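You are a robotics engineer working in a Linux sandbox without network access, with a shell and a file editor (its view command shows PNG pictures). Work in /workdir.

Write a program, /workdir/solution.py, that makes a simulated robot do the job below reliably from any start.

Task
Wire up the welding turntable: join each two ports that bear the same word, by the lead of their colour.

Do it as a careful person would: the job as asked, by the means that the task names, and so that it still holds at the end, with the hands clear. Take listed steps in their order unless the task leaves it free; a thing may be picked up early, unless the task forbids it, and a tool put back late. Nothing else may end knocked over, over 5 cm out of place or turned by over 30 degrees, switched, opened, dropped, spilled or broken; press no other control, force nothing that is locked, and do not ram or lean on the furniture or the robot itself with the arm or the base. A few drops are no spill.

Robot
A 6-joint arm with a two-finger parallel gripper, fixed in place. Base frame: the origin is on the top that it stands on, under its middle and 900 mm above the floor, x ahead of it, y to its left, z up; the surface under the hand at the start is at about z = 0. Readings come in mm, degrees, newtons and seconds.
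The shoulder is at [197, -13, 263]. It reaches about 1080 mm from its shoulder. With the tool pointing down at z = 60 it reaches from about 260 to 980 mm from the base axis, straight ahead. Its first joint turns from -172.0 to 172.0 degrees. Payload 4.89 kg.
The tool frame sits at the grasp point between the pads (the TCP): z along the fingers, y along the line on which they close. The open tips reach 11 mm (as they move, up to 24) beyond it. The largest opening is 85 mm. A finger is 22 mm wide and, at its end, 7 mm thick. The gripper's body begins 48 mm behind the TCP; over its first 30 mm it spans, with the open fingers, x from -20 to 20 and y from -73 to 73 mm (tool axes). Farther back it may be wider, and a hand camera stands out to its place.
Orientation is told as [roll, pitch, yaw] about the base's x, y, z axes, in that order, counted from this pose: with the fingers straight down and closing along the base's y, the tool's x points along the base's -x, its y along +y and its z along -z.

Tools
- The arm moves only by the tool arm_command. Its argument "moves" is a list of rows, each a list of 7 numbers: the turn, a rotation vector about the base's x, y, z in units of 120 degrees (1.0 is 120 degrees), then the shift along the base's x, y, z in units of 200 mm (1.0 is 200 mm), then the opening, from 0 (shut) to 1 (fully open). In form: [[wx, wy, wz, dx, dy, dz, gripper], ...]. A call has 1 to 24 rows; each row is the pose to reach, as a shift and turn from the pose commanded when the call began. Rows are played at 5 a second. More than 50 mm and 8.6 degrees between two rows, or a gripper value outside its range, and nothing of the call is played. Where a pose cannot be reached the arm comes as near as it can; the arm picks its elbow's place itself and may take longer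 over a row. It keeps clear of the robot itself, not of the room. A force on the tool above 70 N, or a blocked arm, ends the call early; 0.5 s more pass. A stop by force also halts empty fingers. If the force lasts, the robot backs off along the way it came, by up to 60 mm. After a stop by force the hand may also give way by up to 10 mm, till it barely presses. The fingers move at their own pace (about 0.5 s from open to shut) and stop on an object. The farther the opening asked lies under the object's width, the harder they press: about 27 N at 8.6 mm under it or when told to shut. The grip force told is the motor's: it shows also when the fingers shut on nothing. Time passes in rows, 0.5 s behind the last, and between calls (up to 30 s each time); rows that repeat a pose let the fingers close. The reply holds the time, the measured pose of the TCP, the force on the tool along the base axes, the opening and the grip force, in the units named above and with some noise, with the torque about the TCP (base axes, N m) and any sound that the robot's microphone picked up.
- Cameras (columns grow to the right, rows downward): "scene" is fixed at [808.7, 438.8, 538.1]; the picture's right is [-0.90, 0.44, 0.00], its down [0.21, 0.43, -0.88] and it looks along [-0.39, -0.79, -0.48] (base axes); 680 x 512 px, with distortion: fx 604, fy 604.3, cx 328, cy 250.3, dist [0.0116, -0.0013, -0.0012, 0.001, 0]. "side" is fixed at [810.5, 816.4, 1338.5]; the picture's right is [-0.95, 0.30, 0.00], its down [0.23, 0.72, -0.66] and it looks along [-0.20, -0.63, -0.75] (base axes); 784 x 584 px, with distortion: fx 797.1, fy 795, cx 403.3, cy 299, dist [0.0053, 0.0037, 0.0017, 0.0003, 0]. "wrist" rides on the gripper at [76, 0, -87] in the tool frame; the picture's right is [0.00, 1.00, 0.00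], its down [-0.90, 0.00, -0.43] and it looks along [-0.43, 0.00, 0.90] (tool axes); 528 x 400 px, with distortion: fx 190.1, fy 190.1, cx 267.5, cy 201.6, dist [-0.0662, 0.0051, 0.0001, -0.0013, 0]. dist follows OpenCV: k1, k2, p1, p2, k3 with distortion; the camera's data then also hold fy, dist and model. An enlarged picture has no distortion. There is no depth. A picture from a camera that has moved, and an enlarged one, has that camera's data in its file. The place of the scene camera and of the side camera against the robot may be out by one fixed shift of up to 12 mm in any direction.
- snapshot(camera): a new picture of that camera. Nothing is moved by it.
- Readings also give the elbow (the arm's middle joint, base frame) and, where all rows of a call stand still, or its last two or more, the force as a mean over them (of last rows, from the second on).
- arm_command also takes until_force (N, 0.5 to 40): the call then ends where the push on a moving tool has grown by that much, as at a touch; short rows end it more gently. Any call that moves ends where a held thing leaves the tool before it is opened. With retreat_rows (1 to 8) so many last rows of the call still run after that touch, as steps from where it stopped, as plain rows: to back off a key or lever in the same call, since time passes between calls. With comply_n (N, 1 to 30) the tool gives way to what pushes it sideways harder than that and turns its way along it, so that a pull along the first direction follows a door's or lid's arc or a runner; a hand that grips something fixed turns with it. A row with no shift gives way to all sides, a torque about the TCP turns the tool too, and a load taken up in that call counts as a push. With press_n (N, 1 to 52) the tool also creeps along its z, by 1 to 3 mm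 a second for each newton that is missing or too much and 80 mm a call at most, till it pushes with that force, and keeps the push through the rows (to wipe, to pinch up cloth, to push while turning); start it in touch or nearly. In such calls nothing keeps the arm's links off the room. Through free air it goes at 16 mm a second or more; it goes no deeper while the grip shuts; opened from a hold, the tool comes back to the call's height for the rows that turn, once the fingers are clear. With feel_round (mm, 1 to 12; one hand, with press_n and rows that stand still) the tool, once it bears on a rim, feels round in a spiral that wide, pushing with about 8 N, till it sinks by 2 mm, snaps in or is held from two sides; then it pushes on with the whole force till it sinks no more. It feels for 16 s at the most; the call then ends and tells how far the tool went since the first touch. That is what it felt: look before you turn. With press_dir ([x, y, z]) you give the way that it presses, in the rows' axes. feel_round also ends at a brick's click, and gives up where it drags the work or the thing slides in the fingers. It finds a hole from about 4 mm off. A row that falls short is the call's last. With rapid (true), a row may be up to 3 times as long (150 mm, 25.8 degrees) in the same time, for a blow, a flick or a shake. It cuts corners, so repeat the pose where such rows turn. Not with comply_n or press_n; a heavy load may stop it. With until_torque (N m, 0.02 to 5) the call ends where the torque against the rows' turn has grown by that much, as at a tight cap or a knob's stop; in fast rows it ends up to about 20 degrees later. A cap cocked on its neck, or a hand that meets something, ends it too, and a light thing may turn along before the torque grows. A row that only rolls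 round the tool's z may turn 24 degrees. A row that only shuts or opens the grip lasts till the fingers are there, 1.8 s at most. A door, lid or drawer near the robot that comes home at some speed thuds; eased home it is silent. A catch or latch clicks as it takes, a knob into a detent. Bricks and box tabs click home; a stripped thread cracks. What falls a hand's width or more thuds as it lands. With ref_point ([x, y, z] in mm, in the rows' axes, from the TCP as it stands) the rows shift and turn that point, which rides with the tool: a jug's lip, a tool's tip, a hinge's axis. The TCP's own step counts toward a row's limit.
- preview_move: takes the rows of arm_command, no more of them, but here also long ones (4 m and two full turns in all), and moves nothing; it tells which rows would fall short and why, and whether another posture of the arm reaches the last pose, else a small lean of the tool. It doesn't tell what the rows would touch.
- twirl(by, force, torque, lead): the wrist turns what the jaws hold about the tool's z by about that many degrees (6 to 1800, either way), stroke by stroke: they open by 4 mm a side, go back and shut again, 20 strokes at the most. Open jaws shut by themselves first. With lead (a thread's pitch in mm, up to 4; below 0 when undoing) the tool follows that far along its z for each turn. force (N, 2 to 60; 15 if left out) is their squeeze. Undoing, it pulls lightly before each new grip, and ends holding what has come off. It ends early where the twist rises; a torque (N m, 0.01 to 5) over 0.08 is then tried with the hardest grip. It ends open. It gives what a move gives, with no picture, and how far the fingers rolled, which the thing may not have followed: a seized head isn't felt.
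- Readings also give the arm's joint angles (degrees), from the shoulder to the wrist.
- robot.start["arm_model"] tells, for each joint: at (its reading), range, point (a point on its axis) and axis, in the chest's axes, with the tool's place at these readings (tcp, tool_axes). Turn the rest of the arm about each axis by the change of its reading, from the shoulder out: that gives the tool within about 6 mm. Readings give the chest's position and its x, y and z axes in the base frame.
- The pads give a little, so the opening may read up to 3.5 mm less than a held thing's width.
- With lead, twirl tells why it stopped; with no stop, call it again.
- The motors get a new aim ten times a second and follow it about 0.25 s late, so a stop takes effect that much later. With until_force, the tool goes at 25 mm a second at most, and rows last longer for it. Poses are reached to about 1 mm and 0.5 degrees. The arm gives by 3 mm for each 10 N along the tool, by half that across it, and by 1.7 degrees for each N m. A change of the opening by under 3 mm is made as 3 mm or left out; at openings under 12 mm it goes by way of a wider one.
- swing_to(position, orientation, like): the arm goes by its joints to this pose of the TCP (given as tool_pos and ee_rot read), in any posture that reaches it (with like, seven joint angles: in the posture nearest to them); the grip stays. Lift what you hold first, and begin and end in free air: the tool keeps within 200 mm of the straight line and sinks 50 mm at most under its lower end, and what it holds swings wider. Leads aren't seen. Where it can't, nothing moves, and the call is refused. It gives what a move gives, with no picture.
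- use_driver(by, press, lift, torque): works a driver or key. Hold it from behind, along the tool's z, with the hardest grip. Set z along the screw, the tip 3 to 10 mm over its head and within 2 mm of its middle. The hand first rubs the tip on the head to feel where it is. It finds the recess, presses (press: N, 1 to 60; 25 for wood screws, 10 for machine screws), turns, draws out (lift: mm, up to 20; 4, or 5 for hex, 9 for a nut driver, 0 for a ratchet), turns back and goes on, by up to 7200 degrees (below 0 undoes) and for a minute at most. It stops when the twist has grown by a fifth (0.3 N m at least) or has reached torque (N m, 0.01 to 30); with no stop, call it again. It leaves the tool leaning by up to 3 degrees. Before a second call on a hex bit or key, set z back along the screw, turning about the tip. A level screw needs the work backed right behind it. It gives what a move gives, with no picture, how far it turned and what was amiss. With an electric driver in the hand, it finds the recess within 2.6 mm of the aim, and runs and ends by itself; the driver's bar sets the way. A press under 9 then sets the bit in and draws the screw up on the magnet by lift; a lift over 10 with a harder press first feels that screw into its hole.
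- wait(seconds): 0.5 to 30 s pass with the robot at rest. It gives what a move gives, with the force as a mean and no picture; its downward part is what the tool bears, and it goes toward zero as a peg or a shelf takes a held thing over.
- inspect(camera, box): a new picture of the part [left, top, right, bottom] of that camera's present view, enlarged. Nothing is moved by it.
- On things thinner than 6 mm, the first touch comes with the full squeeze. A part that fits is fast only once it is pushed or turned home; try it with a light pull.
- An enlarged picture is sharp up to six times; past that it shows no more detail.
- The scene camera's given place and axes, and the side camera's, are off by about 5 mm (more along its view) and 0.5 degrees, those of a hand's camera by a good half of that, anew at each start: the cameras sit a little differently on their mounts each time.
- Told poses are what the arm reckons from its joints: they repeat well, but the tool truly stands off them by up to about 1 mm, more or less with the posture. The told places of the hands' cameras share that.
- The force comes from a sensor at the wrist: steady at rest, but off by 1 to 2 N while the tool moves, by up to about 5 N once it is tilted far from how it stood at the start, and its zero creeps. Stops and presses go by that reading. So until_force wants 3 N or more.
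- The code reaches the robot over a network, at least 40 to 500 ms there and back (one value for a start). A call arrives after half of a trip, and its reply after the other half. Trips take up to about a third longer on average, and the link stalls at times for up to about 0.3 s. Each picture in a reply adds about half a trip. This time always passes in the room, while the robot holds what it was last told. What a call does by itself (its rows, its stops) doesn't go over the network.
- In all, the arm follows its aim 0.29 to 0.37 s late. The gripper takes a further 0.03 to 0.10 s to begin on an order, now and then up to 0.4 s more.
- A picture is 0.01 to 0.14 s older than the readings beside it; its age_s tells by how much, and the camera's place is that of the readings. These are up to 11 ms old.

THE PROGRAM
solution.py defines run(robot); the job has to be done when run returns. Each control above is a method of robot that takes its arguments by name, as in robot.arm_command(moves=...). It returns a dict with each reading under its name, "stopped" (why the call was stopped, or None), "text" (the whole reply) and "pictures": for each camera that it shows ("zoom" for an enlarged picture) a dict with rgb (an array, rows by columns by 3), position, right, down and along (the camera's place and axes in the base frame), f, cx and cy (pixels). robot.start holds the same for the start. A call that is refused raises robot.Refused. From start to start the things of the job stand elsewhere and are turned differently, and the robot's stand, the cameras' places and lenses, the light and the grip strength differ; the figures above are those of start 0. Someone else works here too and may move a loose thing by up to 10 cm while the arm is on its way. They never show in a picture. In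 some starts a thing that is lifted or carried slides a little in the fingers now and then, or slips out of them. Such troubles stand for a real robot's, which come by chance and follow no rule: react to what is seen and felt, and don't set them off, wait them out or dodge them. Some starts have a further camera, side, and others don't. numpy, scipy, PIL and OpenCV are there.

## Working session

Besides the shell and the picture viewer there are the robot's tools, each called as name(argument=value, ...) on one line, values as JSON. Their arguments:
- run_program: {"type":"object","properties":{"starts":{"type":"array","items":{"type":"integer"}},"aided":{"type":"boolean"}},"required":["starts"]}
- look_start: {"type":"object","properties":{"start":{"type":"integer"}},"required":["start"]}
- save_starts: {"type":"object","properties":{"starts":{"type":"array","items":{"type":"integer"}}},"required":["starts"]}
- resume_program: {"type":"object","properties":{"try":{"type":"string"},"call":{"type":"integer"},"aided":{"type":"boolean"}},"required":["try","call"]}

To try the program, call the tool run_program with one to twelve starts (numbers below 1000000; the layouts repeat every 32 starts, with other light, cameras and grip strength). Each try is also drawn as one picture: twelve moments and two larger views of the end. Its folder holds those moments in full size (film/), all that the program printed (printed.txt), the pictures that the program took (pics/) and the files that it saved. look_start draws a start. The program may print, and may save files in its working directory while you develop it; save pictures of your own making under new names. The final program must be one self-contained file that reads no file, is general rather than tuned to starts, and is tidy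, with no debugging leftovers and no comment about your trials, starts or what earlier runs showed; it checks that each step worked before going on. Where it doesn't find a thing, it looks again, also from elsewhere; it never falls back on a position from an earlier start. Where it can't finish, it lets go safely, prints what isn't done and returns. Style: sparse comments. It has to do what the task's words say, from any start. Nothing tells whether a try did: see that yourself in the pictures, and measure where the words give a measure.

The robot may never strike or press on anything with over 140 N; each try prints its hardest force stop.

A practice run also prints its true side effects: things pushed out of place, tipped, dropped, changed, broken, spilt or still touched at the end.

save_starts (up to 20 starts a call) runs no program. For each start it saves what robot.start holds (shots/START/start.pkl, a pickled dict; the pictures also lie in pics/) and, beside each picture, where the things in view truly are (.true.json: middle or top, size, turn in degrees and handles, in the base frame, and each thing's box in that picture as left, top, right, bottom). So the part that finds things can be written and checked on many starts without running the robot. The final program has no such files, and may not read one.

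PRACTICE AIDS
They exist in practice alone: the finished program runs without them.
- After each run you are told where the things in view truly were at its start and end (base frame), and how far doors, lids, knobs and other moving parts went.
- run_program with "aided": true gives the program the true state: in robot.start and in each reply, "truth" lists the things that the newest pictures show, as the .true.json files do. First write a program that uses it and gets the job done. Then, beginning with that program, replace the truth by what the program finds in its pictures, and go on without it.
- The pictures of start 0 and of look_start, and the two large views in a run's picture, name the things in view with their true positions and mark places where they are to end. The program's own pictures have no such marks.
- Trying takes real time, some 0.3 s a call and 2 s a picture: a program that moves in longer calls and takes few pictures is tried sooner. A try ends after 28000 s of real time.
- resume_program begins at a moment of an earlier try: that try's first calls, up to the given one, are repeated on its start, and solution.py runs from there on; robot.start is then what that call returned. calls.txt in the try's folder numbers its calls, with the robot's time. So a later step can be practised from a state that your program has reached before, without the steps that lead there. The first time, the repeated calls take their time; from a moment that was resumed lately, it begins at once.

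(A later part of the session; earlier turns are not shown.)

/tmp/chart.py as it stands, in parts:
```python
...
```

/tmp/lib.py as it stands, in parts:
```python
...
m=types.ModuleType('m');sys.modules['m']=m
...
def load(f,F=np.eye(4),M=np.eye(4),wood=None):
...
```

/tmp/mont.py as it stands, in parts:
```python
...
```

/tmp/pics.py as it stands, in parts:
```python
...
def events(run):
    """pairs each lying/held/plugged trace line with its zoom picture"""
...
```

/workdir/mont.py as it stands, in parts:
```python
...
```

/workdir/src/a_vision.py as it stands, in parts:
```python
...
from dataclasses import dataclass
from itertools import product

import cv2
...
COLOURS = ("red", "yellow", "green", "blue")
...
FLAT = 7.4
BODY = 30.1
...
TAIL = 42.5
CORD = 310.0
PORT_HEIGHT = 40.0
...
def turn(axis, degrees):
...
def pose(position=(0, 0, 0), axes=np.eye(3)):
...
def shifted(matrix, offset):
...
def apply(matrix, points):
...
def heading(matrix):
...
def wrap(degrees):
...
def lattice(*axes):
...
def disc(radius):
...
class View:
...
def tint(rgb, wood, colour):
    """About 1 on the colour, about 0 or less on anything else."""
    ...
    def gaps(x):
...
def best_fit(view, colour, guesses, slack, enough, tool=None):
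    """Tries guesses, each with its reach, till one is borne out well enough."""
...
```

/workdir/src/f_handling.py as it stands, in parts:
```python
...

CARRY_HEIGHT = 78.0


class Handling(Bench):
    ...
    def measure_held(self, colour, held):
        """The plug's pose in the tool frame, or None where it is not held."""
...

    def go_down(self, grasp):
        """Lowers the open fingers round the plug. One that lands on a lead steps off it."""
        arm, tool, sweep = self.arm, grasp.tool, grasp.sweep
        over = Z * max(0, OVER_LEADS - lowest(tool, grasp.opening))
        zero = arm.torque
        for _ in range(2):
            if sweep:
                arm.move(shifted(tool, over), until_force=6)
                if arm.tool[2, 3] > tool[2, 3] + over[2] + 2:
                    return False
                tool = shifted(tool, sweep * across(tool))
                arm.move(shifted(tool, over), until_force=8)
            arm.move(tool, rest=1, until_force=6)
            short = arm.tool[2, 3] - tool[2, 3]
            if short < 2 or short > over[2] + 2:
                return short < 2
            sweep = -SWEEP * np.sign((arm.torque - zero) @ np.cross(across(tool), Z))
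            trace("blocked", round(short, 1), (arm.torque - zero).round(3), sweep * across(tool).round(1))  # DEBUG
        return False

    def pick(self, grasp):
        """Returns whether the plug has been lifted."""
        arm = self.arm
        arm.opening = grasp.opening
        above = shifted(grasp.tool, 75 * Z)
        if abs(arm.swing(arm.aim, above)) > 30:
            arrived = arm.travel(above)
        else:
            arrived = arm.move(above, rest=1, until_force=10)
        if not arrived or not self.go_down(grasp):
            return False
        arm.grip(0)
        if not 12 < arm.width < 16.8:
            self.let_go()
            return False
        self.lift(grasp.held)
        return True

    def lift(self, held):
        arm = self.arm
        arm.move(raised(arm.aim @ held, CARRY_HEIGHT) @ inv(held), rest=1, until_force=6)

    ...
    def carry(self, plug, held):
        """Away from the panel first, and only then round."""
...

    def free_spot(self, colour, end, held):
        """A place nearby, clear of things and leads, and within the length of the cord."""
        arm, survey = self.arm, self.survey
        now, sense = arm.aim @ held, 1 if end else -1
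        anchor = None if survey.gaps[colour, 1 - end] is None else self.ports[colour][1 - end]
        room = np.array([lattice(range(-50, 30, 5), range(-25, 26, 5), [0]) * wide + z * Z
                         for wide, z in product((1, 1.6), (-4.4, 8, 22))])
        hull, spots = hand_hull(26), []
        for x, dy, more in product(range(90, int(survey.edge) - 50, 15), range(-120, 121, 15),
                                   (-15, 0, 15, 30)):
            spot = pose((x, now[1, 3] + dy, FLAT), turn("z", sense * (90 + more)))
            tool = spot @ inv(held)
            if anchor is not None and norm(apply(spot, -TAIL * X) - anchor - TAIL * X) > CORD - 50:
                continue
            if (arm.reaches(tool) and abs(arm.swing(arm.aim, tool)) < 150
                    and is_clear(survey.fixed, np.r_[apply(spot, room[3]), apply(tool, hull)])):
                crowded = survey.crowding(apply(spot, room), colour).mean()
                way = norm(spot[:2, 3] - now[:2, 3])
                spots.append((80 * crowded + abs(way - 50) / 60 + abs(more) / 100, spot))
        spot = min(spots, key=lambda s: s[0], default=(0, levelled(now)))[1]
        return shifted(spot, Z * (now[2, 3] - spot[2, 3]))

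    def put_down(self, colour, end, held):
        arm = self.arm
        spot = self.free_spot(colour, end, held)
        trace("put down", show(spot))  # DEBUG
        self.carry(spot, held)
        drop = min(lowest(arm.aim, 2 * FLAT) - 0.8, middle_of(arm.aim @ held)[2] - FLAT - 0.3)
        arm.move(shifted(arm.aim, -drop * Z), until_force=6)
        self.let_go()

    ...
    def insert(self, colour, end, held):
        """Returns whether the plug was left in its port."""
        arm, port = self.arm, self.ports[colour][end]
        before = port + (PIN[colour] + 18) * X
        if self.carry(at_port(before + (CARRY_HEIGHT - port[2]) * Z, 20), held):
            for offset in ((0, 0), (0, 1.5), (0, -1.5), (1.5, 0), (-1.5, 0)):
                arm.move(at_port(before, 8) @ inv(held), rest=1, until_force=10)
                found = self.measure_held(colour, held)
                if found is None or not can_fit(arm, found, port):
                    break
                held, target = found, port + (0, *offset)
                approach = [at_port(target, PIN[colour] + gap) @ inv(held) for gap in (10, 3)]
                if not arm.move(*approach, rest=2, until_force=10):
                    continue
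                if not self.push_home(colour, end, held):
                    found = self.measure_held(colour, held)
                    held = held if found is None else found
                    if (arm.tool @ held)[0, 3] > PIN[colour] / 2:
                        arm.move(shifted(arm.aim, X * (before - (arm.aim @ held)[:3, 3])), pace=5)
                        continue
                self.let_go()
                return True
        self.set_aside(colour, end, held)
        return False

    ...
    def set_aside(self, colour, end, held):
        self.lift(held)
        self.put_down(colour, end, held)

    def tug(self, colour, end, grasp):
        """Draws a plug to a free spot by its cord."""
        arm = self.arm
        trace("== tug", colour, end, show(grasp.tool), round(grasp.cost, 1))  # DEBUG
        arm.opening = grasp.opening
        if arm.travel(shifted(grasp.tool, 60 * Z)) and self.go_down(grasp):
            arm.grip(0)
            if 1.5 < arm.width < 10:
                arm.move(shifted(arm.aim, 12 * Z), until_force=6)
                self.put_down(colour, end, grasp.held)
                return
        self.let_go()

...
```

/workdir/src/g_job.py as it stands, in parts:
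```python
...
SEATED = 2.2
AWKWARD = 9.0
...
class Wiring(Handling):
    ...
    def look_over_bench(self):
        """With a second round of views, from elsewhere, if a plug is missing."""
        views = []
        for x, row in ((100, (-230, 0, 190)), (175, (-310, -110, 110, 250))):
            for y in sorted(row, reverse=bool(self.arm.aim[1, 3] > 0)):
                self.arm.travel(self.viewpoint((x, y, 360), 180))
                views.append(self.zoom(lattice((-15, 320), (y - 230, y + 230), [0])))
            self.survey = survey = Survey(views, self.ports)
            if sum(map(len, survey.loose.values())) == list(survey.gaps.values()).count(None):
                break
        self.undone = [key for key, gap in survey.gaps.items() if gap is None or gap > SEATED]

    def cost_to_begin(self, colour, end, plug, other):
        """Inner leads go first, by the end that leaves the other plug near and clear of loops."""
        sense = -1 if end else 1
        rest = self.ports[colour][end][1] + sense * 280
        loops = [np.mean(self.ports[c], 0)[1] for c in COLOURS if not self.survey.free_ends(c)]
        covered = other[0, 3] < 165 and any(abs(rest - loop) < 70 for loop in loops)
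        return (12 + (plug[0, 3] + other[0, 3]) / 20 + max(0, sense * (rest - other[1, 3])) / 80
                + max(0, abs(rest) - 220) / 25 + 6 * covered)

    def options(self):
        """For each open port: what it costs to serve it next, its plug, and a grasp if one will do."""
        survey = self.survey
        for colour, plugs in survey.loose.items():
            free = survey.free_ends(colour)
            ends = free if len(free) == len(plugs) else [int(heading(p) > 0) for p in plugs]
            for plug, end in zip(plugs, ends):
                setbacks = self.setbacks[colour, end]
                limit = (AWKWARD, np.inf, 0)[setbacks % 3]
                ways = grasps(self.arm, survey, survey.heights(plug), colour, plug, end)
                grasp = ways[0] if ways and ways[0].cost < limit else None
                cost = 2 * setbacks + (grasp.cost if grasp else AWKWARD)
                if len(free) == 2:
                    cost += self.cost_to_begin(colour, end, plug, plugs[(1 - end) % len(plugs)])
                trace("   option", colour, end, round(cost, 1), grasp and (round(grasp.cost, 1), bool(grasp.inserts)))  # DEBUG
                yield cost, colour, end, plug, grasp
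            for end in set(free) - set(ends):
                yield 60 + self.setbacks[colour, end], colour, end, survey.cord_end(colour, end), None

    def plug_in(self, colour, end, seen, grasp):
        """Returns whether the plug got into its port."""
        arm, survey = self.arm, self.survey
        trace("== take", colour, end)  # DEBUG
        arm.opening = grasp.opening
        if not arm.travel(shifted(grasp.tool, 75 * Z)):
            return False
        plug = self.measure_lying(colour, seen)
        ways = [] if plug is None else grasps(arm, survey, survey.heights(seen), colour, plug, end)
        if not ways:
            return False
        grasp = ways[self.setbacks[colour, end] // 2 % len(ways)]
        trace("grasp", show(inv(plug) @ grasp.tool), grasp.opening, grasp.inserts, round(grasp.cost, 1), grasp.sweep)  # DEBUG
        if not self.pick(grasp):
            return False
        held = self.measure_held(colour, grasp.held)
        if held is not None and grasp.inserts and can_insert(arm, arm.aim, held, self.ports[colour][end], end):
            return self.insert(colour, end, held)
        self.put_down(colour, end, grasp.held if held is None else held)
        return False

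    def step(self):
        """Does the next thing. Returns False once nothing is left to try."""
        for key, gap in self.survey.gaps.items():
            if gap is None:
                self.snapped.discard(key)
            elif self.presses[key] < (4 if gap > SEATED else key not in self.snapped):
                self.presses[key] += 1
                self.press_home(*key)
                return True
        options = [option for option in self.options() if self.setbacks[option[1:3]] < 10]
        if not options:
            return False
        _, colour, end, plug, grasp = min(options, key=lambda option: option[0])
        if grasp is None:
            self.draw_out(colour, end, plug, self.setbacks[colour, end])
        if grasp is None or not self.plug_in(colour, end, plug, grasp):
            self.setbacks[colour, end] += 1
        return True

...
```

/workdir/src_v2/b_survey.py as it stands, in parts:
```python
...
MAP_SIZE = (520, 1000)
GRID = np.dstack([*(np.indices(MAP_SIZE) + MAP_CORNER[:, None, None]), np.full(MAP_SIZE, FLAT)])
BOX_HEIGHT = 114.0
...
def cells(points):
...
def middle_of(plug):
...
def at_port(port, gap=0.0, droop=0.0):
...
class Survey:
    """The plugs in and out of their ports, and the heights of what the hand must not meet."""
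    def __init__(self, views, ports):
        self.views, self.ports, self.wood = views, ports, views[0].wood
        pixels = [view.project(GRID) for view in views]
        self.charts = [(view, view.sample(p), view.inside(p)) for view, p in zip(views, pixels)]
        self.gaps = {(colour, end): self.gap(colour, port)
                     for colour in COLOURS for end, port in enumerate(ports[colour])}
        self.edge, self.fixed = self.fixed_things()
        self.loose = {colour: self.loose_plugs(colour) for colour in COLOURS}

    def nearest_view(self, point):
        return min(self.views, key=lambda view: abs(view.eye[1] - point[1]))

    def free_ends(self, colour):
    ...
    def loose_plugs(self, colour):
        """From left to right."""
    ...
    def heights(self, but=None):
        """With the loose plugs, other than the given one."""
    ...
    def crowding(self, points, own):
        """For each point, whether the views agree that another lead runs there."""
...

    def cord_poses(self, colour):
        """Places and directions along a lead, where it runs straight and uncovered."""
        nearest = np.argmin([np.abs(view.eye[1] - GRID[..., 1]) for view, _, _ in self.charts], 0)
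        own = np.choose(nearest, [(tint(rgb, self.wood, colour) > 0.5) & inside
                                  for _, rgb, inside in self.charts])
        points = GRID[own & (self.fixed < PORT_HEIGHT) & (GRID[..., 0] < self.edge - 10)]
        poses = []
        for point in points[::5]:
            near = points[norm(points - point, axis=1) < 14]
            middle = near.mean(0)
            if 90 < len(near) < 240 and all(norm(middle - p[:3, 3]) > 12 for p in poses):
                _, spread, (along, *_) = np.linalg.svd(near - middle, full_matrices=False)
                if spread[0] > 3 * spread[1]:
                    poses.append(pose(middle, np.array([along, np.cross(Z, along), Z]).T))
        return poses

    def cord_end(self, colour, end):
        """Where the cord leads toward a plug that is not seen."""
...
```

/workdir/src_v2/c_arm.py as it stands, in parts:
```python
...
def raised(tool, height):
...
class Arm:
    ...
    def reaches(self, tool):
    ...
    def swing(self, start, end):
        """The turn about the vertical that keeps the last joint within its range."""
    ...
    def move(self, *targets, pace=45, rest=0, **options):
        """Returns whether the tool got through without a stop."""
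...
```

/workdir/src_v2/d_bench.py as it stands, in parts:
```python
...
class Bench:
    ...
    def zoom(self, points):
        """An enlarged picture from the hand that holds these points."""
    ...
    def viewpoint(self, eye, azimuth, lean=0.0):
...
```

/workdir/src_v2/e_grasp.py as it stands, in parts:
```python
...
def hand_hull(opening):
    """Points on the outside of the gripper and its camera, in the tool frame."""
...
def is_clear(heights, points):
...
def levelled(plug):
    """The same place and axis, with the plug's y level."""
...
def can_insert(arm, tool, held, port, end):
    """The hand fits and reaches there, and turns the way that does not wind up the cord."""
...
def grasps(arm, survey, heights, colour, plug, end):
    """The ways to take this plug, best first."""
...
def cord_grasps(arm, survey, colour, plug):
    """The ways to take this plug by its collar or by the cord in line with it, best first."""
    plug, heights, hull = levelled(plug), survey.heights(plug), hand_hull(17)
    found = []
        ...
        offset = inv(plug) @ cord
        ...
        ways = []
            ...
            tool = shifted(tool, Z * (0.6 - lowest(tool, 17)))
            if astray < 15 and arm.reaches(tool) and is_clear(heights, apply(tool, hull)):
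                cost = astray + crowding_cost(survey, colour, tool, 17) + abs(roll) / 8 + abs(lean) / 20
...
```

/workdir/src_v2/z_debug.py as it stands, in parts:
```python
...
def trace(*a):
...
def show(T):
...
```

View /workdir/pics/m.jpg

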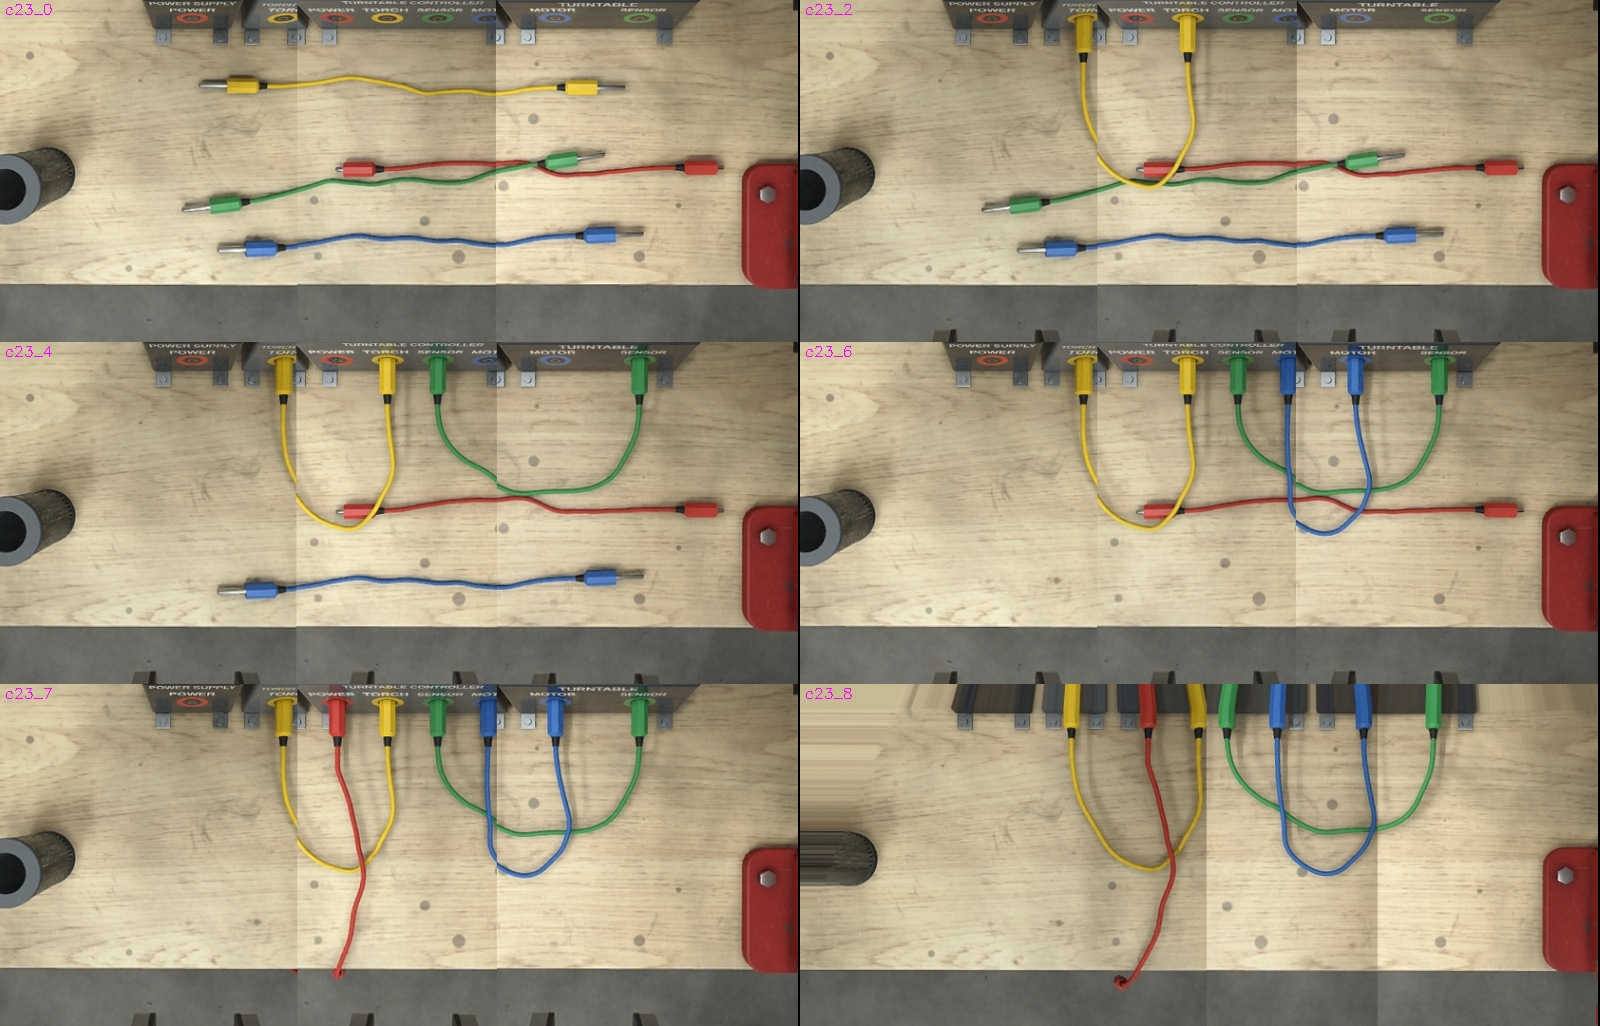

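```bash
cd /workdir && grep -c "pop" runs/014_start*/trace.txt | grep -v ":0"; grep -n "pop" runs/014_start1[46]/trace.txt | cut -c1-200; for s in 14 16; do echo "## $s"; grep -E "gap red|^== " runs/014_start$s/trace.txt | awk '/^==/{printf "\n%s %s %s: ", $2,$3,$4} /gap/{printf "[%s %s %s] ", $3,$4,$5}' | cut -c1-100; done
cat > /tmp/d23.py <<'E'
exec(open('/tmp/pics.py').read())
m.trace=lambda *a:None
run='runs/014_start23'
F,M,P,wood,ev,sv=events(run)
fs=sum(sv,[])[21:28]
S=Survey([load(f,F,M,wood) for f in fs],P)
print(S.edge,S.loose,len(S.cord_poses('red')))
for p in S.cord_poses('red'): print(show(p))
print(show(S.cord_end('red',0)))
cv2.imwrite('pics/h.png',(S.fixed*2).astype(np.uint8))
E
python3 /tmp/d23.py
```

```text
## 14

take green 1: 
take green 0: 
take red 0: [-233.0 1.33 -0.25] 
take red 1: [-233.0 1.34 -0.25] [-73.0 1.27 -0.25] 
take yellow 0: [-233.0 1.32 -0.25] [-73.0 1.33 -0.25] 
tug yellow 1: [-233.0 1.35 -2.0] [-73.0 1.34 -1.75] 
take yellow 1: [-233.0 1.35 -0.25] [-73.0 1.33 -1.5] 
take blue 1: [-233.0 1.27 -0.25] [-73.0 1.27 -1.75] 
take blue 0: [-233.0 1.32 -0.25] [-73.0 1.32 -0.5] 
take yellow 0: [-233.0 1.34 -0.25] [-73.0 1.18 0.5] 
tug yellow 0: [-233.0 1.38 -0.25] [-73.0 1.22 0.5] 
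take yellow 0: [-233.0 1.34 -0.25] [-73.0 1.18 0.5] 
tug yellow 1: [-233.0 1.29 -0.25] [-73.0 1.19 0.0] 
take yellow 1: [-233.0 1.38 -0.25] [-73.0 1.23 0.5] 
## 16

take yellow 0: 
tug yellow 1: 
tug yellow 1: 
tug yellow 1: 
tug yellow 1: 
tug yellow 1: 
tug yellow 1: 
tug yellow 1: 
tug yellow 1: 
take red 0: [-237.0 1.49 0.25] 
take red 1: [-237.0 1.43 -0.75] 
take red 1: [-237.0 1.44 -0.5] [-77.0 1.34 -1.25] 
tug yellow 1: [-237.0 1.46 -0.75] [-77.0 1.33 -0.5] 
take yellow 1: [-237.0 1.4 0.5] [-77.0 1.29 0.0] 
take green 0: [-237.0 1.41 1.25] [-77.0 1.24 3.5] 
press red 1: [-237.0 1.4 1.5] [-77.0 1.26 -0.25] 
take green 1: [-237.0 1.37 1.5] [-77.0 1.27 -0.75] 
take green 0: [-237.0 1.29 1.25] [-77.0 1.43 0.0] 
tug green 0: [-237.0 1.36 1.25] [-77.0 1.34 -0.25] 
tug green 0: [-237.0 1.3 1.25] [-77.0 1.35 -0.75] 
take green 0: [-237.0 1.26 1.0] [-77.0 1.36 -0.75] 
tug green 0: [-237.0 1.28 1.25] [-77.0 1.35 -0.75] 
take green 0: [-237.0 1.28 1.25] [-77.0 1.34 -0.5] 
take blue 1: [-237.0 1.27 1.0] [-77.0 1.31 -1.0] 
take blue 0: [-237.0 1.34 1.25] [-77.0 1.35 -0.75] 
272.0 {'red': [], 'yellow': [], 'green': [], 'blue': []} 9
[ 58.6 -62.7   7.4] [ 0.  0. 18.]
[126.2 -55.2   7.4] [0.  0.  7.4]
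[138.3 -53.4   7.4] [0.  0.  9.8]
[145.1 454.    7.4] [   0.     0.  -102.1]
[150.2 -51.1   7.4] [ 0.   0.  13.3]
[162.8 -48.8   7.4] [0.  0.  6.9]
[175.9 -48.7   7.4] [ 0.   0.  -6.4]
[188.5 -51.2   7.4] [  0.    0.  -17.1]
[246.3 -61.9   7.4] [  0.    0.  -23.5]
[145.1 411.5   7.4] [  0.   0. -90.]
```

```bash
cd /workdir && python3 /tmp/chart.py 014:16:0,1,9,14,15,17,20,25 >/dev/null 2>&1
```

```text
(no output)
```

View /workdir/pics/m.jpg

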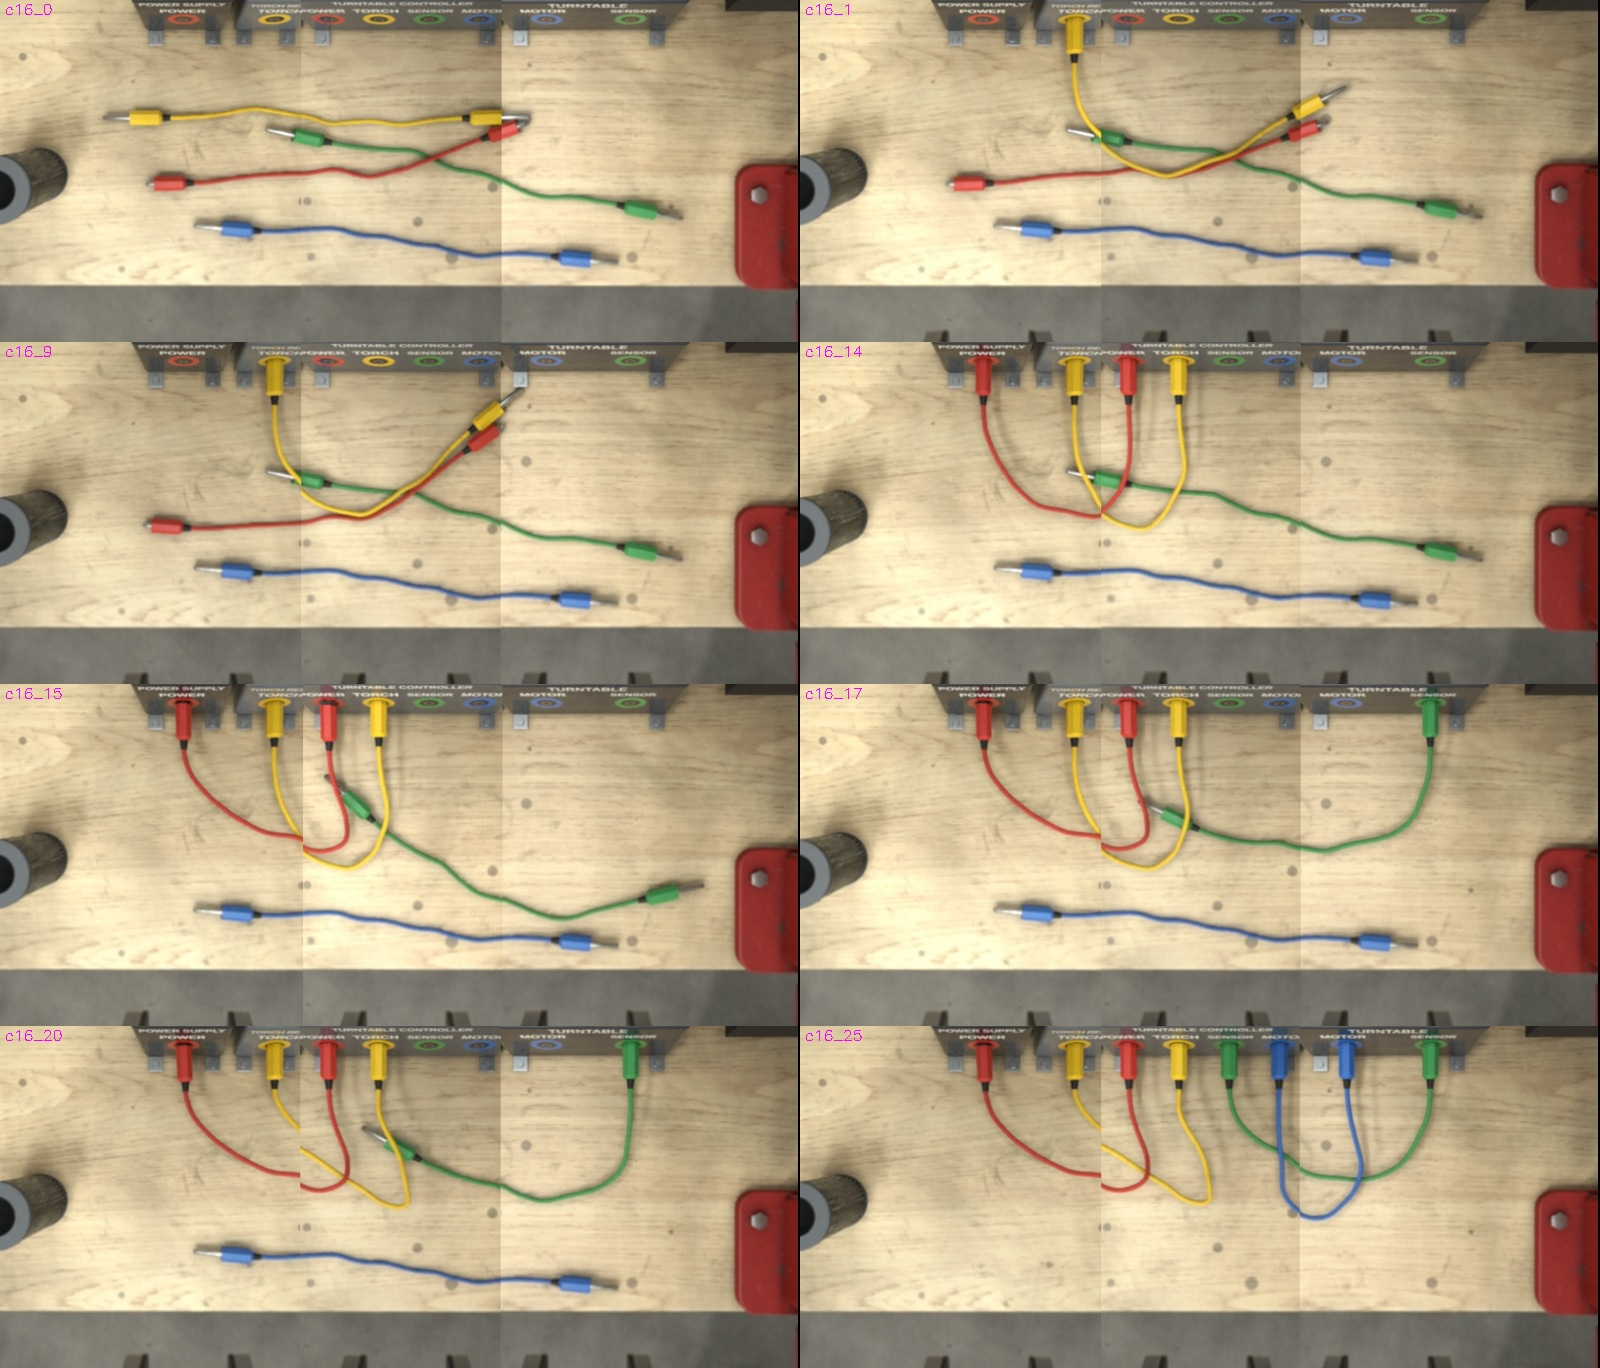

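```bash
cd /workdir && cp -r src src_v3 && python3 - <<'E'
def sub(f,a,b):
    t=open(f).read();assert t.count(a)==1,(f,a,t.count(a));open(f,'w').write(t.replace(a,b))
f='src/b_survey.py'
sub(f,'''        self.loose = {colour: self.loose_plugs(colour) for colour in COLOURS}
''','''        self.loose = {colour: self.loose_plugs(colour) for colour in COLOURS}
        self.leads = {colour: self.lead(colour) for colour in COLOURS}
        self.loops = self.loop_map()
''')
t=open(f).read();i=t.index('    def cord_poses(')
open(f,'w').write(t[:i]+'''    def known_ends(self, colour):
        plugged = [port for end, port in enumerate(self.ports[colour])
                   if self.gaps[colour, end] is not None]
        return [port + TAIL * X for port in plugged] + [apply(p, -TAIL * X) for p in self.loose[colour]]

    def lead(self, colour):
        """The points of the map that show this colour and hang together with one of its plugs."""
        nearest = np.argmin([np.abs(view.eye[1] - GRID[..., 1]) for view in self.views], 0)
        own = np.choose(nearest, [(tint(rgb, self.wood, colour) > 0.5) & inside
                                  for _, rgb, inside in self.charts])
        own &= self.fixed < BOX_HEIGHT
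        labels = cv2.connectedComponents(cv2.dilate(own.astype(np.uint8), disc(12)))[1]
        return GRID[own & np.isin(labels, [labels[cells(end)] for end in self.known_ends(colour)])]

    def loop_map(self):
        """For each cell, how far it lies from what the loops of finished leads enclose."""
        clear = np.ones(MAP_SIZE, np.uint8)
        for colour in COLOURS:
            if not self.free_ends(colour):
                rows, columns = cells(np.r_[self.leads[colour], self.ports[colour]])
                cv2.fillConvexPoly(clear, cv2.convexHull(np.c_[columns, rows].astype(np.int32)), 0)
        return cv2.distanceTransform(clear, cv2.DIST_L2, 5)

    def in_loop(self, points, margin=0):
        return self.loops[cells(points)] <= margin

    def cord_poses(self, colour):
        """Places and directions along a lead, where it runs straight and uncovered."""
        points = self.leads[colour]
        points = points[(self.fixed[cells(points)] < PORT_HEIGHT) & (points[:, 0] < self.edge - 10)]
        poses = []
        for point in points[::5]:
            near = points[norm(points - point, axis=1) < 14]
            middle = near.mean(0)
            if 90 < len(near) < 240 and all(norm(middle - p[:3, 3]) > 12 for p in poses):
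                _, spread, (along, *_) = np.linalg.svd(near - middle, full_matrices=False)
                if spread[0] > 3 * spread[1]:
                    poses.append(pose(middle, np.array([along, np.cross(Z, along), Z]).T))
        return poses

    def cord_end(self, colour):
        """Where a plug that is not seen would be if its cord ran straight on, or None."""
        known, poses = self.known_ends(colour), self.cord_poses(colour)
        if not poses:
            return None
        last = max(poses, key=lambda p: norm(p[:3, 3] - known[0]))
        way = last[:3, 3] - known[0]
        axes = last[:3, :3] @ turn("z", 180 * (way @ last[:3, 0] < 0))
        return pose(last[:3, 3], axes) @ pose((np.clip(CORD - norm(way), 0, 110) + TAIL) * X)
''')
f='src/e_grasp.py'
sub(f,'''        ways = []
        for side, lean, roll''','''        astray += 10 * survey.in_loop(cord[:3, 3], 12)
        ways = []
        for side, lean, roll''')
sub(f,'astray < 15 and','astray < 20 and')

f='src/f_handling.py'
sub(f,'CARRY_HEIGHT = 78.0\n','CARRY_HEIGHT = 78.0\nSKIM_HEIGHT = 26.0\n')
sub(f,'''    def go_down(''','''    def measure_seat(self, colour, end):
        """How far a plug stands off its port and how it leans, from close by, or None."""
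        home = at_port(self.ports[colour][end])
        self.arm.move(self.viewpoint((25, home[1, 3], 210), 180), rest=1)
        view = self.zoom(apply(home, lattice((-50, 5), (-14, 14), (-9, 11))))
        guesses = [(home @ pose(-gap * X), 2.5) for gap in (0, 3)]
        plug, share = best_fit(view, colour, guesses, (2, 1.5, 0.7, 12, 2, 4), 0.7)
        trace("seat", colour, end, show(inv(home) @ plug), round(share, 2))  # DEBUG
        if share < 0.45:
            return None
        return middle_of(plug)[0] - BODY / 2, abs(wrap(heading(plug) - 180))

    def go_down(''')
sub(f,'''    def pick(self, grasp):
        """Returns whether the plug has been lifted."""''','''    def pick(self, grasp, height):
        """Returns whether the plug has been lifted."""''')
sub(f,'''        self.lift(grasp.held)
        return True

    def lift(self, held):
        arm = self.arm
        arm.move(raised(arm.aim @ held, CARRY_HEIGHT)''','''        self.lift(grasp.held, height)
        return True

    def lift(self, held, height=CARRY_HEIGHT):
        arm = self.arm
        arm.move(raised(arm.aim @ held, height)''')
t=open(f).read();i=t.index('    def free_spot(');j=t.index('    def put_down(')
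open(f,'w').write(t[:i]+'''    def anchor(self, colour, end):
        """Where the cord leaves its other plug, if that is in its port."""
        if self.survey.gaps[colour, 1 - end] is None:
            return None
        return self.ports[colour][1 - end] + TAIL * X

    def would_hook(self, colour, end, plug):
        """Whether the cord runs under a loop and the plug would be carried back over one."""
        survey = self.survey
        way = np.linspace(middle_of(plug), self.ports[colour][end] + TAIL * X, 40)
        return (survey.in_loop(survey.leads[colour]).sum() > 60 and survey.in_loop(way).any()
                and not survey.in_loop(way[0]))

    def go_round_loops(self, colour, end, held):
        """Draws the cord out from under the loops, low and round their front."""
        arm, survey, anchor = self.arm, self.survey, self.anchor(colour, end)
        now, port = arm.aim @ held, self.ports[colour][end]
        tail, middle = apply(now, -TAIL * X), middle_of(now)
        swept = np.abs(GRID[0, :, 1] - (tail[1] + port[1]) / 2) < abs(tail[1] - port[1]) / 2 + 60
        front = max(tail[0], GRID[(survey.loops[:, swept] < 40).any(1), 0, 0].max(initial=0))
        path = []
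        for x in np.linspace(tail[0], front, 5)[1:]:
            y = tail[1]
            if anchor is not None:
                length = max(CORD - 45, norm((tail - anchor)[:2]))
                room = np.sqrt(max(0, length ** 2 - (x - anchor[0]) ** 2))
                y = np.clip(y, anchor[1] - room, anchor[1] + room)
            path.append(shifted(arm.aim, (x - tail[0], y - tail[1], 0)))
        path.append(shifted(arm.aim, (front - tail[0], port[1] - middle[1], 0)))
        trace("round", tail.round(), front, port[1].round())  # DEBUG
        return arm.move(*path, until_force=6)

    def free_spot(self, colour, end, held):
        """A place nearby, clear of things, leads and loops, and within the length of the cord."""
        arm, survey, anchor = self.arm, self.survey, self.anchor(colour, end)
        now, sense = arm.aim @ held, 1 if end else -1
        slack = max(0, norm(held[:3, 3]) - 55)
        room = np.array([lattice(range(-50, 30, 5), range(-25, 26, 5), [0]) * wide + z * Z
                         for wide, z in product((1, 1.6), (-4.4, 8, 22))])
        hull, spots = hand_hull(26), []
        for x, dy, more in product(range(90, int(survey.edge) - 50, 15), range(-180, 181, 15),
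                                   (-15, 0, 15, 30)):
            spot = pose((x, now[1, 3] + dy, FLAT), turn("z", sense * (90 + more)))
            tool = spot @ inv(held)
            if anchor is not None and norm(apply(spot, -TAIL * X) - anchor) > CORD - 50:
                continue
            if (arm.reaches(tool) and abs(arm.swing(arm.aim, tool)) < 150
                    and is_clear(survey.fixed, np.r_[apply(spot, room[3]), apply(tool, hull)])):
                way = (tool - arm.aim)[:3, 3] * (1, 1, 0)
                # A cord that is held far from its plug can only pull it.
                askew = norm(way - min(0, way @ now[:3, 0]) * now[:3, 0])
                looped = (survey.in_loop(apply(spot, room[0]), 10).mean()
                          + survey.in_loop(np.linspace(arm.aim[:3, 3], tool[:3, 3], 20), 5).mean())
                crowded = survey.crowding(apply(spot, room), colour).mean()
                spots.append((80 * crowded + 25 * looped + abs(norm(way) - 50) / 60
                              + askew * slack / 2000 + abs(more) / 100, spot))
        spot = min(spots, key=lambda s: s[0], default=(0, levelled(now)))[1]
        return shifted(spot, Z * (now[2, 3] - spot[2, 3]))

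'''+t[j:])
sub(f,'''                arm.move(shifted(arm.aim, 12 * Z), until_force=6)
''','''                hanging = (arm.aim @ grasp.held)[0, 3] > self.survey.edge
                arm.move(shifted(arm.aim, (-25, 0, 80) if hanging else 12 * Z), until_force=6)
''')
sub(f,'''        if self.carry(at_port(before''','''        self.lift(held)
        if self.carry(at_port(before''')

f='src/g_job.py'
t=open(f).read();i=t.index('        self.undone = [key for key, gap in survey');j=t.index('    def plug_in(')
open(f,'w').write(t[:i]+'''        self.undone = [key for key, gap in survey.gaps.items() if gap is None or gap > SEATED]
        if not self.undone:
            self.check_seats()

    def check_seats(self):
        """A pull on a cord can ease a plug out by less than shows from high up."""
        for key in sorted(self.survey.gaps, key=lambda key: self.ports[key[0]][key[1]][1]):
            seat = self.measure_seat(*key)
            if seat is None or seat[1] > 3:
                self.snapped.discard(key)
            if seat is not None and seat[0] > 1.0:
                self.survey.gaps[key] = seat[0]
                self.undone.append(key)

    def open_ends(self):
        """The plug that is to go into each open port, and whether it is in sight."""
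        survey = self.survey
        for colour, plugs in survey.loose.items():
            free = survey.free_ends(colour)
            ends = free if len(free) == len(plugs) else [int(heading(p) > 0) for p in plugs]
            for plug, end in zip(plugs, ends):
                yield (colour, end), (plug, True)
            for end in set(free) - set(ends):
                plug = survey.cord_end(colour)
                if plug is not None:
                    yield (colour, end), (plug, False)

    def options(self):
        """For each open port: what it costs to serve it next, its plug, and a grasp if one will do."""
        survey, plugs = self.survey, dict(self.open_ends())
        places = {key: middle_of(plug) for key, (plug, _) in plugs.items()}
        regrets = order_regrets(self.ports, places)
        for (colour, end), (plug, seen) in plugs.items():
            setbacks = self.setbacks[colour, end]
            covered = survey.in_loop(middle_of(plug), 4)
            limit = (AWKWARD, np.inf, 0)[setbacks % 3] * 1.0 if not covered or setbacks > 3 else 0
            ways = grasps(self.arm, survey, survey.heights(plug), colour, plug, end) if seen else []
            grasp = ways[0] if ways and ways[0].cost < limit else None
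            cost = 2 * setbacks + (grasp.cost if grasp else AWKWARD) + 20 * (not seen)
            if (colour, end) in regrets:
                cost += AWKWARD + 4 + regrets[colour, end]
            trace("   option", colour, end, round(cost, 1), grasp and (round(float(grasp.cost), 1), bool(grasp.inserts)), "covered" * bool(covered))  # DEBUG
            if setbacks < 12:
                yield cost, colour, end, plug, grasp

'''+t[j:])
sub(f,'''        if not self.pick(grasp):
            return False
        held = self.measure_held(colour, grasp.held)
        if held is not None and grasp.inserts and can_insert(arm, arm.aim, held, self.ports[colour][end], end):
            return self.insert(colour, end, held)
''','''        hooks = self.would_hook(colour, end, plug)
        if not self.pick(grasp, SKIM_HEIGHT if hooks else CARRY_HEIGHT):
            return False
        held = self.measure_held(colour, grasp.held)
        if (held is not None and grasp.inserts
                and can_insert(arm, arm.aim, held, self.ports[colour][end], end)
                and (not hooks or self.go_round_loops(colour, end, held))):
            return self.insert(colour, end, held)
''')
sub(f,"(4 if gap > SEATED else key not in self.snapped)","(4 if key in self.undone else key not in self.snapped)")
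sub(f,"options = [option for option in self.options() if self.setbacks[option[1:3]] < 10]","options = list(self.options())")
sub(f," * 1.0 if not covered"," if not covered")
open('src/e_order.py','w').write('''# Choosing the order of the leads

def loop_clearance(ports, point):
    """How far a point lies outside the loop that a lead will make between these ports."""
    radius, centre = (ports[1][1] - ports[0][1]) / 2, (ports[0][1] + ports[1][1]) / 2
    straight = TAIL + (CORD - np.pi * radius) / 2
    return np.hypot(max(0, point[0] - straight), point[1] - centre) - radius


def lead_cost(ports, places, colour, first, finished):
    """The trouble to be expected with a lead that is begun at this end, after the finished ones."""
    pair, sense = ports[colour], -1 if first else 1
    anchor = pair[first] * (1, 1, 0) + (TAIL, 0, FLAT)
    offset = places[colour, 1 - first] - anchor
    trailed = anchor + offset * min(1, CORD / norm(offset))
    cost = max(0, 210 - sense * offset[1]) / 20 + max(0, abs(trailed[1]) - 300) / 15
    for place, port in ((places[colour, first], pair[first]), (trailed, pair[1 - first])):
        for other in finished:
            cost += np.interp(loop_clearance(ports[other], place), (-15, 10, 45), (9, 6, 0))
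            way = np.linspace(place, (place[0], port[1], FLAT), 12)
            if min(loop_clearance(ports[other], point) for point in way) < 10:
                cost += np.interp(place[0], (50, 180), (4, 1))
    return cost


def order_regrets(ports, places):
    """For each end of a lead not yet begun: how much worse it is to begin there than at the best."""
    fresh = frozenset(c for c in COLOURS if (c, 0) in places and (c, 1) in places)

    @cache
    def begin(colour, first, left):
        rest = left - {colour}
        later = min((begin(c, end, rest) for c in rest for end in (0, 1)), default=0)
        # Other things being equal, inner leads go first.
        lane = (places[colour, 0][0] + places[colour, 1][0]) * len(rest) / 100
        return lead_cost(ports, places, colour, first, set(COLOURS) - left) + lane + later

    costs = {(colour, end): begin(colour, end, fresh) for colour in fresh for end in (0, 1)}
    return {key: cost - min(costs.values()) for key, cost in costs.items()}
''')
sub('src/a_vision.py','from itertools import product\n','from functools import cache\nfrom itertools import product\n')
E
python3 --version; python3 build.py; ls shots | head -50 | tr '\n' ' '; python3 -c "
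import json;d=json.load(open('/workdir/shots/0/pics/000_scene.true.json'));print(str(d)[:600])"
```

```text
Python 3.13.15
1460 lines
0 1 10 11 12 13 14 15 16 17 18 19 2 20 21 22 23 24 25 26 27 28 29 3 30 31 4 5 6 7 8 9 {'time_s': 0.0, 'things': [{'name': 'red lead', 'centre': [565.0, -138.0, 3.0], 'corners': [[674.0, -248.0, 7.0], [456.0, -27.0, 7.0], [456.0, -27.0, 7.0], [674.0, -248.0, 7.0]], 'top_z': 7.0, 'box': [197, 345, 415, 398]}, {'name': 'red plug', 'centre': [690.0, -265.0, 7.0], 'size': [16.0, 16.0, 52.0], 'yaw': -135.0, 'tilt': 90, 'foot_top_z': [-3.0, 18.0], 'box': [166, 336, 198, 351]}, {'name': 'red plug', 'centre': [439.0, -11.0, 7.0], 'size': [16.0, 16.0, 52.0], 'yaw': -135.0, 'tilt': 90, 'foot_top_z': [-3.0, 18.0], 'box': [414, 392, 456, 409]}, {'name': 'yellow lead', 'centre': [495.0, -250
```

```bash
cd /workdir && cat > /tmp/plan.py <<'E'
exec(open('/tmp/lib.py').read())
from itertools import permutations
P={c:[np.array([0,y,40.]) for y in ys] for c,ys in dict(red=(-233,-73),yellow=(-145,-25),green=(23,233),blue=(71,153)).items()}
def layout(s):
    th={}
    for f in glob.glob(f'shots/{s}/pics/*.true.json'):
        for t in json.load(open(f))['things']: th[t['name'],tuple(t['centre'])]=t
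    pl={c:[np.array(k[1]) for k in th if k[0]==c+' plug'] for c in COLOURS}
    d=pl['blue'][0]-pl['blue'][-1]
    allp=np.array(sum(pl.values(),[]))
    if allp[:,1].min()<0: F=pose((453.8,-273.9,0),turn('z',45))
    else:
        other={k[0]:k[1] for k in th}
        x0=463.6
        if other.get('vice jaw',(0,))[0]==80 or other.get('fresh filter',(0,))[0]==900: x0=513.6
        F=pose((x0,128.2,0),turn('z',90))
    places={}
    for c in COLOURS:
        q=sorted((apply(inv(F),p) for p in pl[c]),key=lambda p:p[1])
        if len(q)!=2: return None
        for e in (0,1): places[c,e]=q[e]
    return places
if __name__=='__main__':
  for s in range(32):
    places=layout(s)
    if places is None: print(s,'?');continue
    left=dict(places);out=[];fin=set()
    while left:
        r=order_regrets(P,left);c,e=min(r,key=r.get)
        out.append('%s%d(%.0f)'%(c[0],e,lead_cost(P,places,c,e,fin)));fin.add(c);left.pop((c,0));left.pop((c,1))
    print(s,' '.join('%s:%3d,%4d'%(c[0],(places[c,0][0]+places[c,1][0])/2,(places[c,0][1]+places[c,1][1])/2) for c in sorted(COLOURS,key=lambda c:places[c,0][0]+places[c,1][0])),' -> ',' '.join(out))
E
python3 /tmp/plan.py
```

```text
0 y: 46, -12 g:139, -79 r:174,  17 b:229,  98  ->  y0(0) r0(2) g0(10) b0(0)
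1 y: 55,  21 g:134, -33 r:177, 114 b:238,  40  ->  y0(0) r0(7) g0(13) b1(0)
2 y: 43,  25 g:138,  11 r:194, 113 b:214, -55  ->  y0(0) g0(6) r0(11) b0(7)
3 y: 43, 100 g: 48, -26 r:175, -18 b:233,   7  ->  y0(0) g0(7) r1(5) b1(3)
4 y: 53,   3 g:114, -64 r:177,  86 b:200, -36  ->  y0(0) g0(9) r1(14) b0(6)
5 y: 60,  25 g:143, -16 r:184, -91 b:216,  52  ->  y0(0) g0(5) r0(0) b1(0)
6 y: 50,  25 r:104, 103 g:118, -81 b:230,  36  ->  r0(0) y0(13) g0(14) b1(1)
7 y: 83, 101 g:108, -70 r:190, -92 b:218, -16  ->  y0(0) g0(9) b1(3) r0(1)
8 g: 64,   6 y: 82, 102 r:184, 119 b:218, -46  ->  y0(0) g0(8) r0(15) b0(7)
9 g: 38, -52 y: 64,  41 r:175,   4 b:239,  80  ->  y0(0) g0(9) r1(5) b1(0)
10 y: 68, 101 g: 76, -29 r:196, -90 b:220,  74  ->  y0(0) g0(8) r1(1) b1(0)
11 y: 81, -95 g: 96,  99 r:162, -96 b:228,  78  ->  y0(0) g0(11) r0(2) b1(0)
12 y: 58, -15 g:120,  94 r:195, -94 b:208,  61  ->  y0(0) g0(11) r0(4) b1(1)
13 g: 51, 119 y: 67, -82 r:184, 128 b:211, -15  ->  g1(0) y0(12) b1(4) r1(14)
14 y: 52,  68 g:112, -76 r:182,  34 b:229,  20  ->  y0(0) g0(9) r0(8) b1(1)
15 g: 34, -87 y: 36,  68 r:168,   4 b:210,  72  ->  y0(0) g0(11) r1(7) b1(0)
16 y: 92, -93 r:135, -71 g:152,  73 b:225,   1  ->  y0(0) r0(3) g1(21) b0(5)
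17 y: 84, 108 g:122, -80 r:186,  25 b:234,  24  ->  y0(0) r0(2) g0(11) b1(0)
18 g: 31, 115 y: 63,  10 r:173, -33 b:226, -38  ->  g1(0) y0(13) r1(5) b1(5)
19 y: 41, -81 r: 84,-186 g:113,  24 b:204,  -2  ->  y0(0) g0(8) r0(11) b0(5)
20 y: 47, -76 g: 95,  86 r:175,  -9 b:229, -26  ->  y0(0) g0(12) r1(5) b1(5)
21 y: 75, -35 g:117,  98 r:174,  38 b:231, -66  ->  y0(0) g0(11) b1(4) r1(11)
22 g: 38,   0 y: 81,  99 r:170, -31 b:240,  40  ->  y0(0) g0(6) r1(5) b1(0)
23 y: 61,   0 r:146, 123 g:162, -19 b:224,  18  ->  y0(0) r0(13) g0(3) b1(1)
24 g: 34, -90 y: 56,   6 r:172,  35 b:233,   0  ->  y0(0) g0(11) r1(9) b1(1)
25 y: 47,-144 g: 82,   3 r:172, -73 b:192,  37  ->  y0(1) g0(6) r0(4) b1(1)
26 y: 37,   8 g:126, -17 r:206,  93 b:249, -23  ->  y0(0) g0(5) r0(7) b1(5)
27 y: 43,  -9 r: 54,-103 g:136,  13 b:195,  70  ->  y0(0) r0(4) g0(16) b1(0)
28 y: 35, -79 g: 43,  32 r:175, -93 b:196,  69  ->  y0(0) g0(11) r1(1) b1(1)
29 y: 42, 124 g:133,  65 r:169, -30 b:222,  35  ->  y0(0) g0(9) r0(6) b1(1)
30 y: 38, 104 r:146, 117 g:156,  23 b:205, -34  ->  y0(0) r0(6) g0(15) b0(6)
31 y: 59, -29 g:122, 104 r:186,  28 b:244,  18  ->  y0(0) g0(12) r0(7) b1(0)
```

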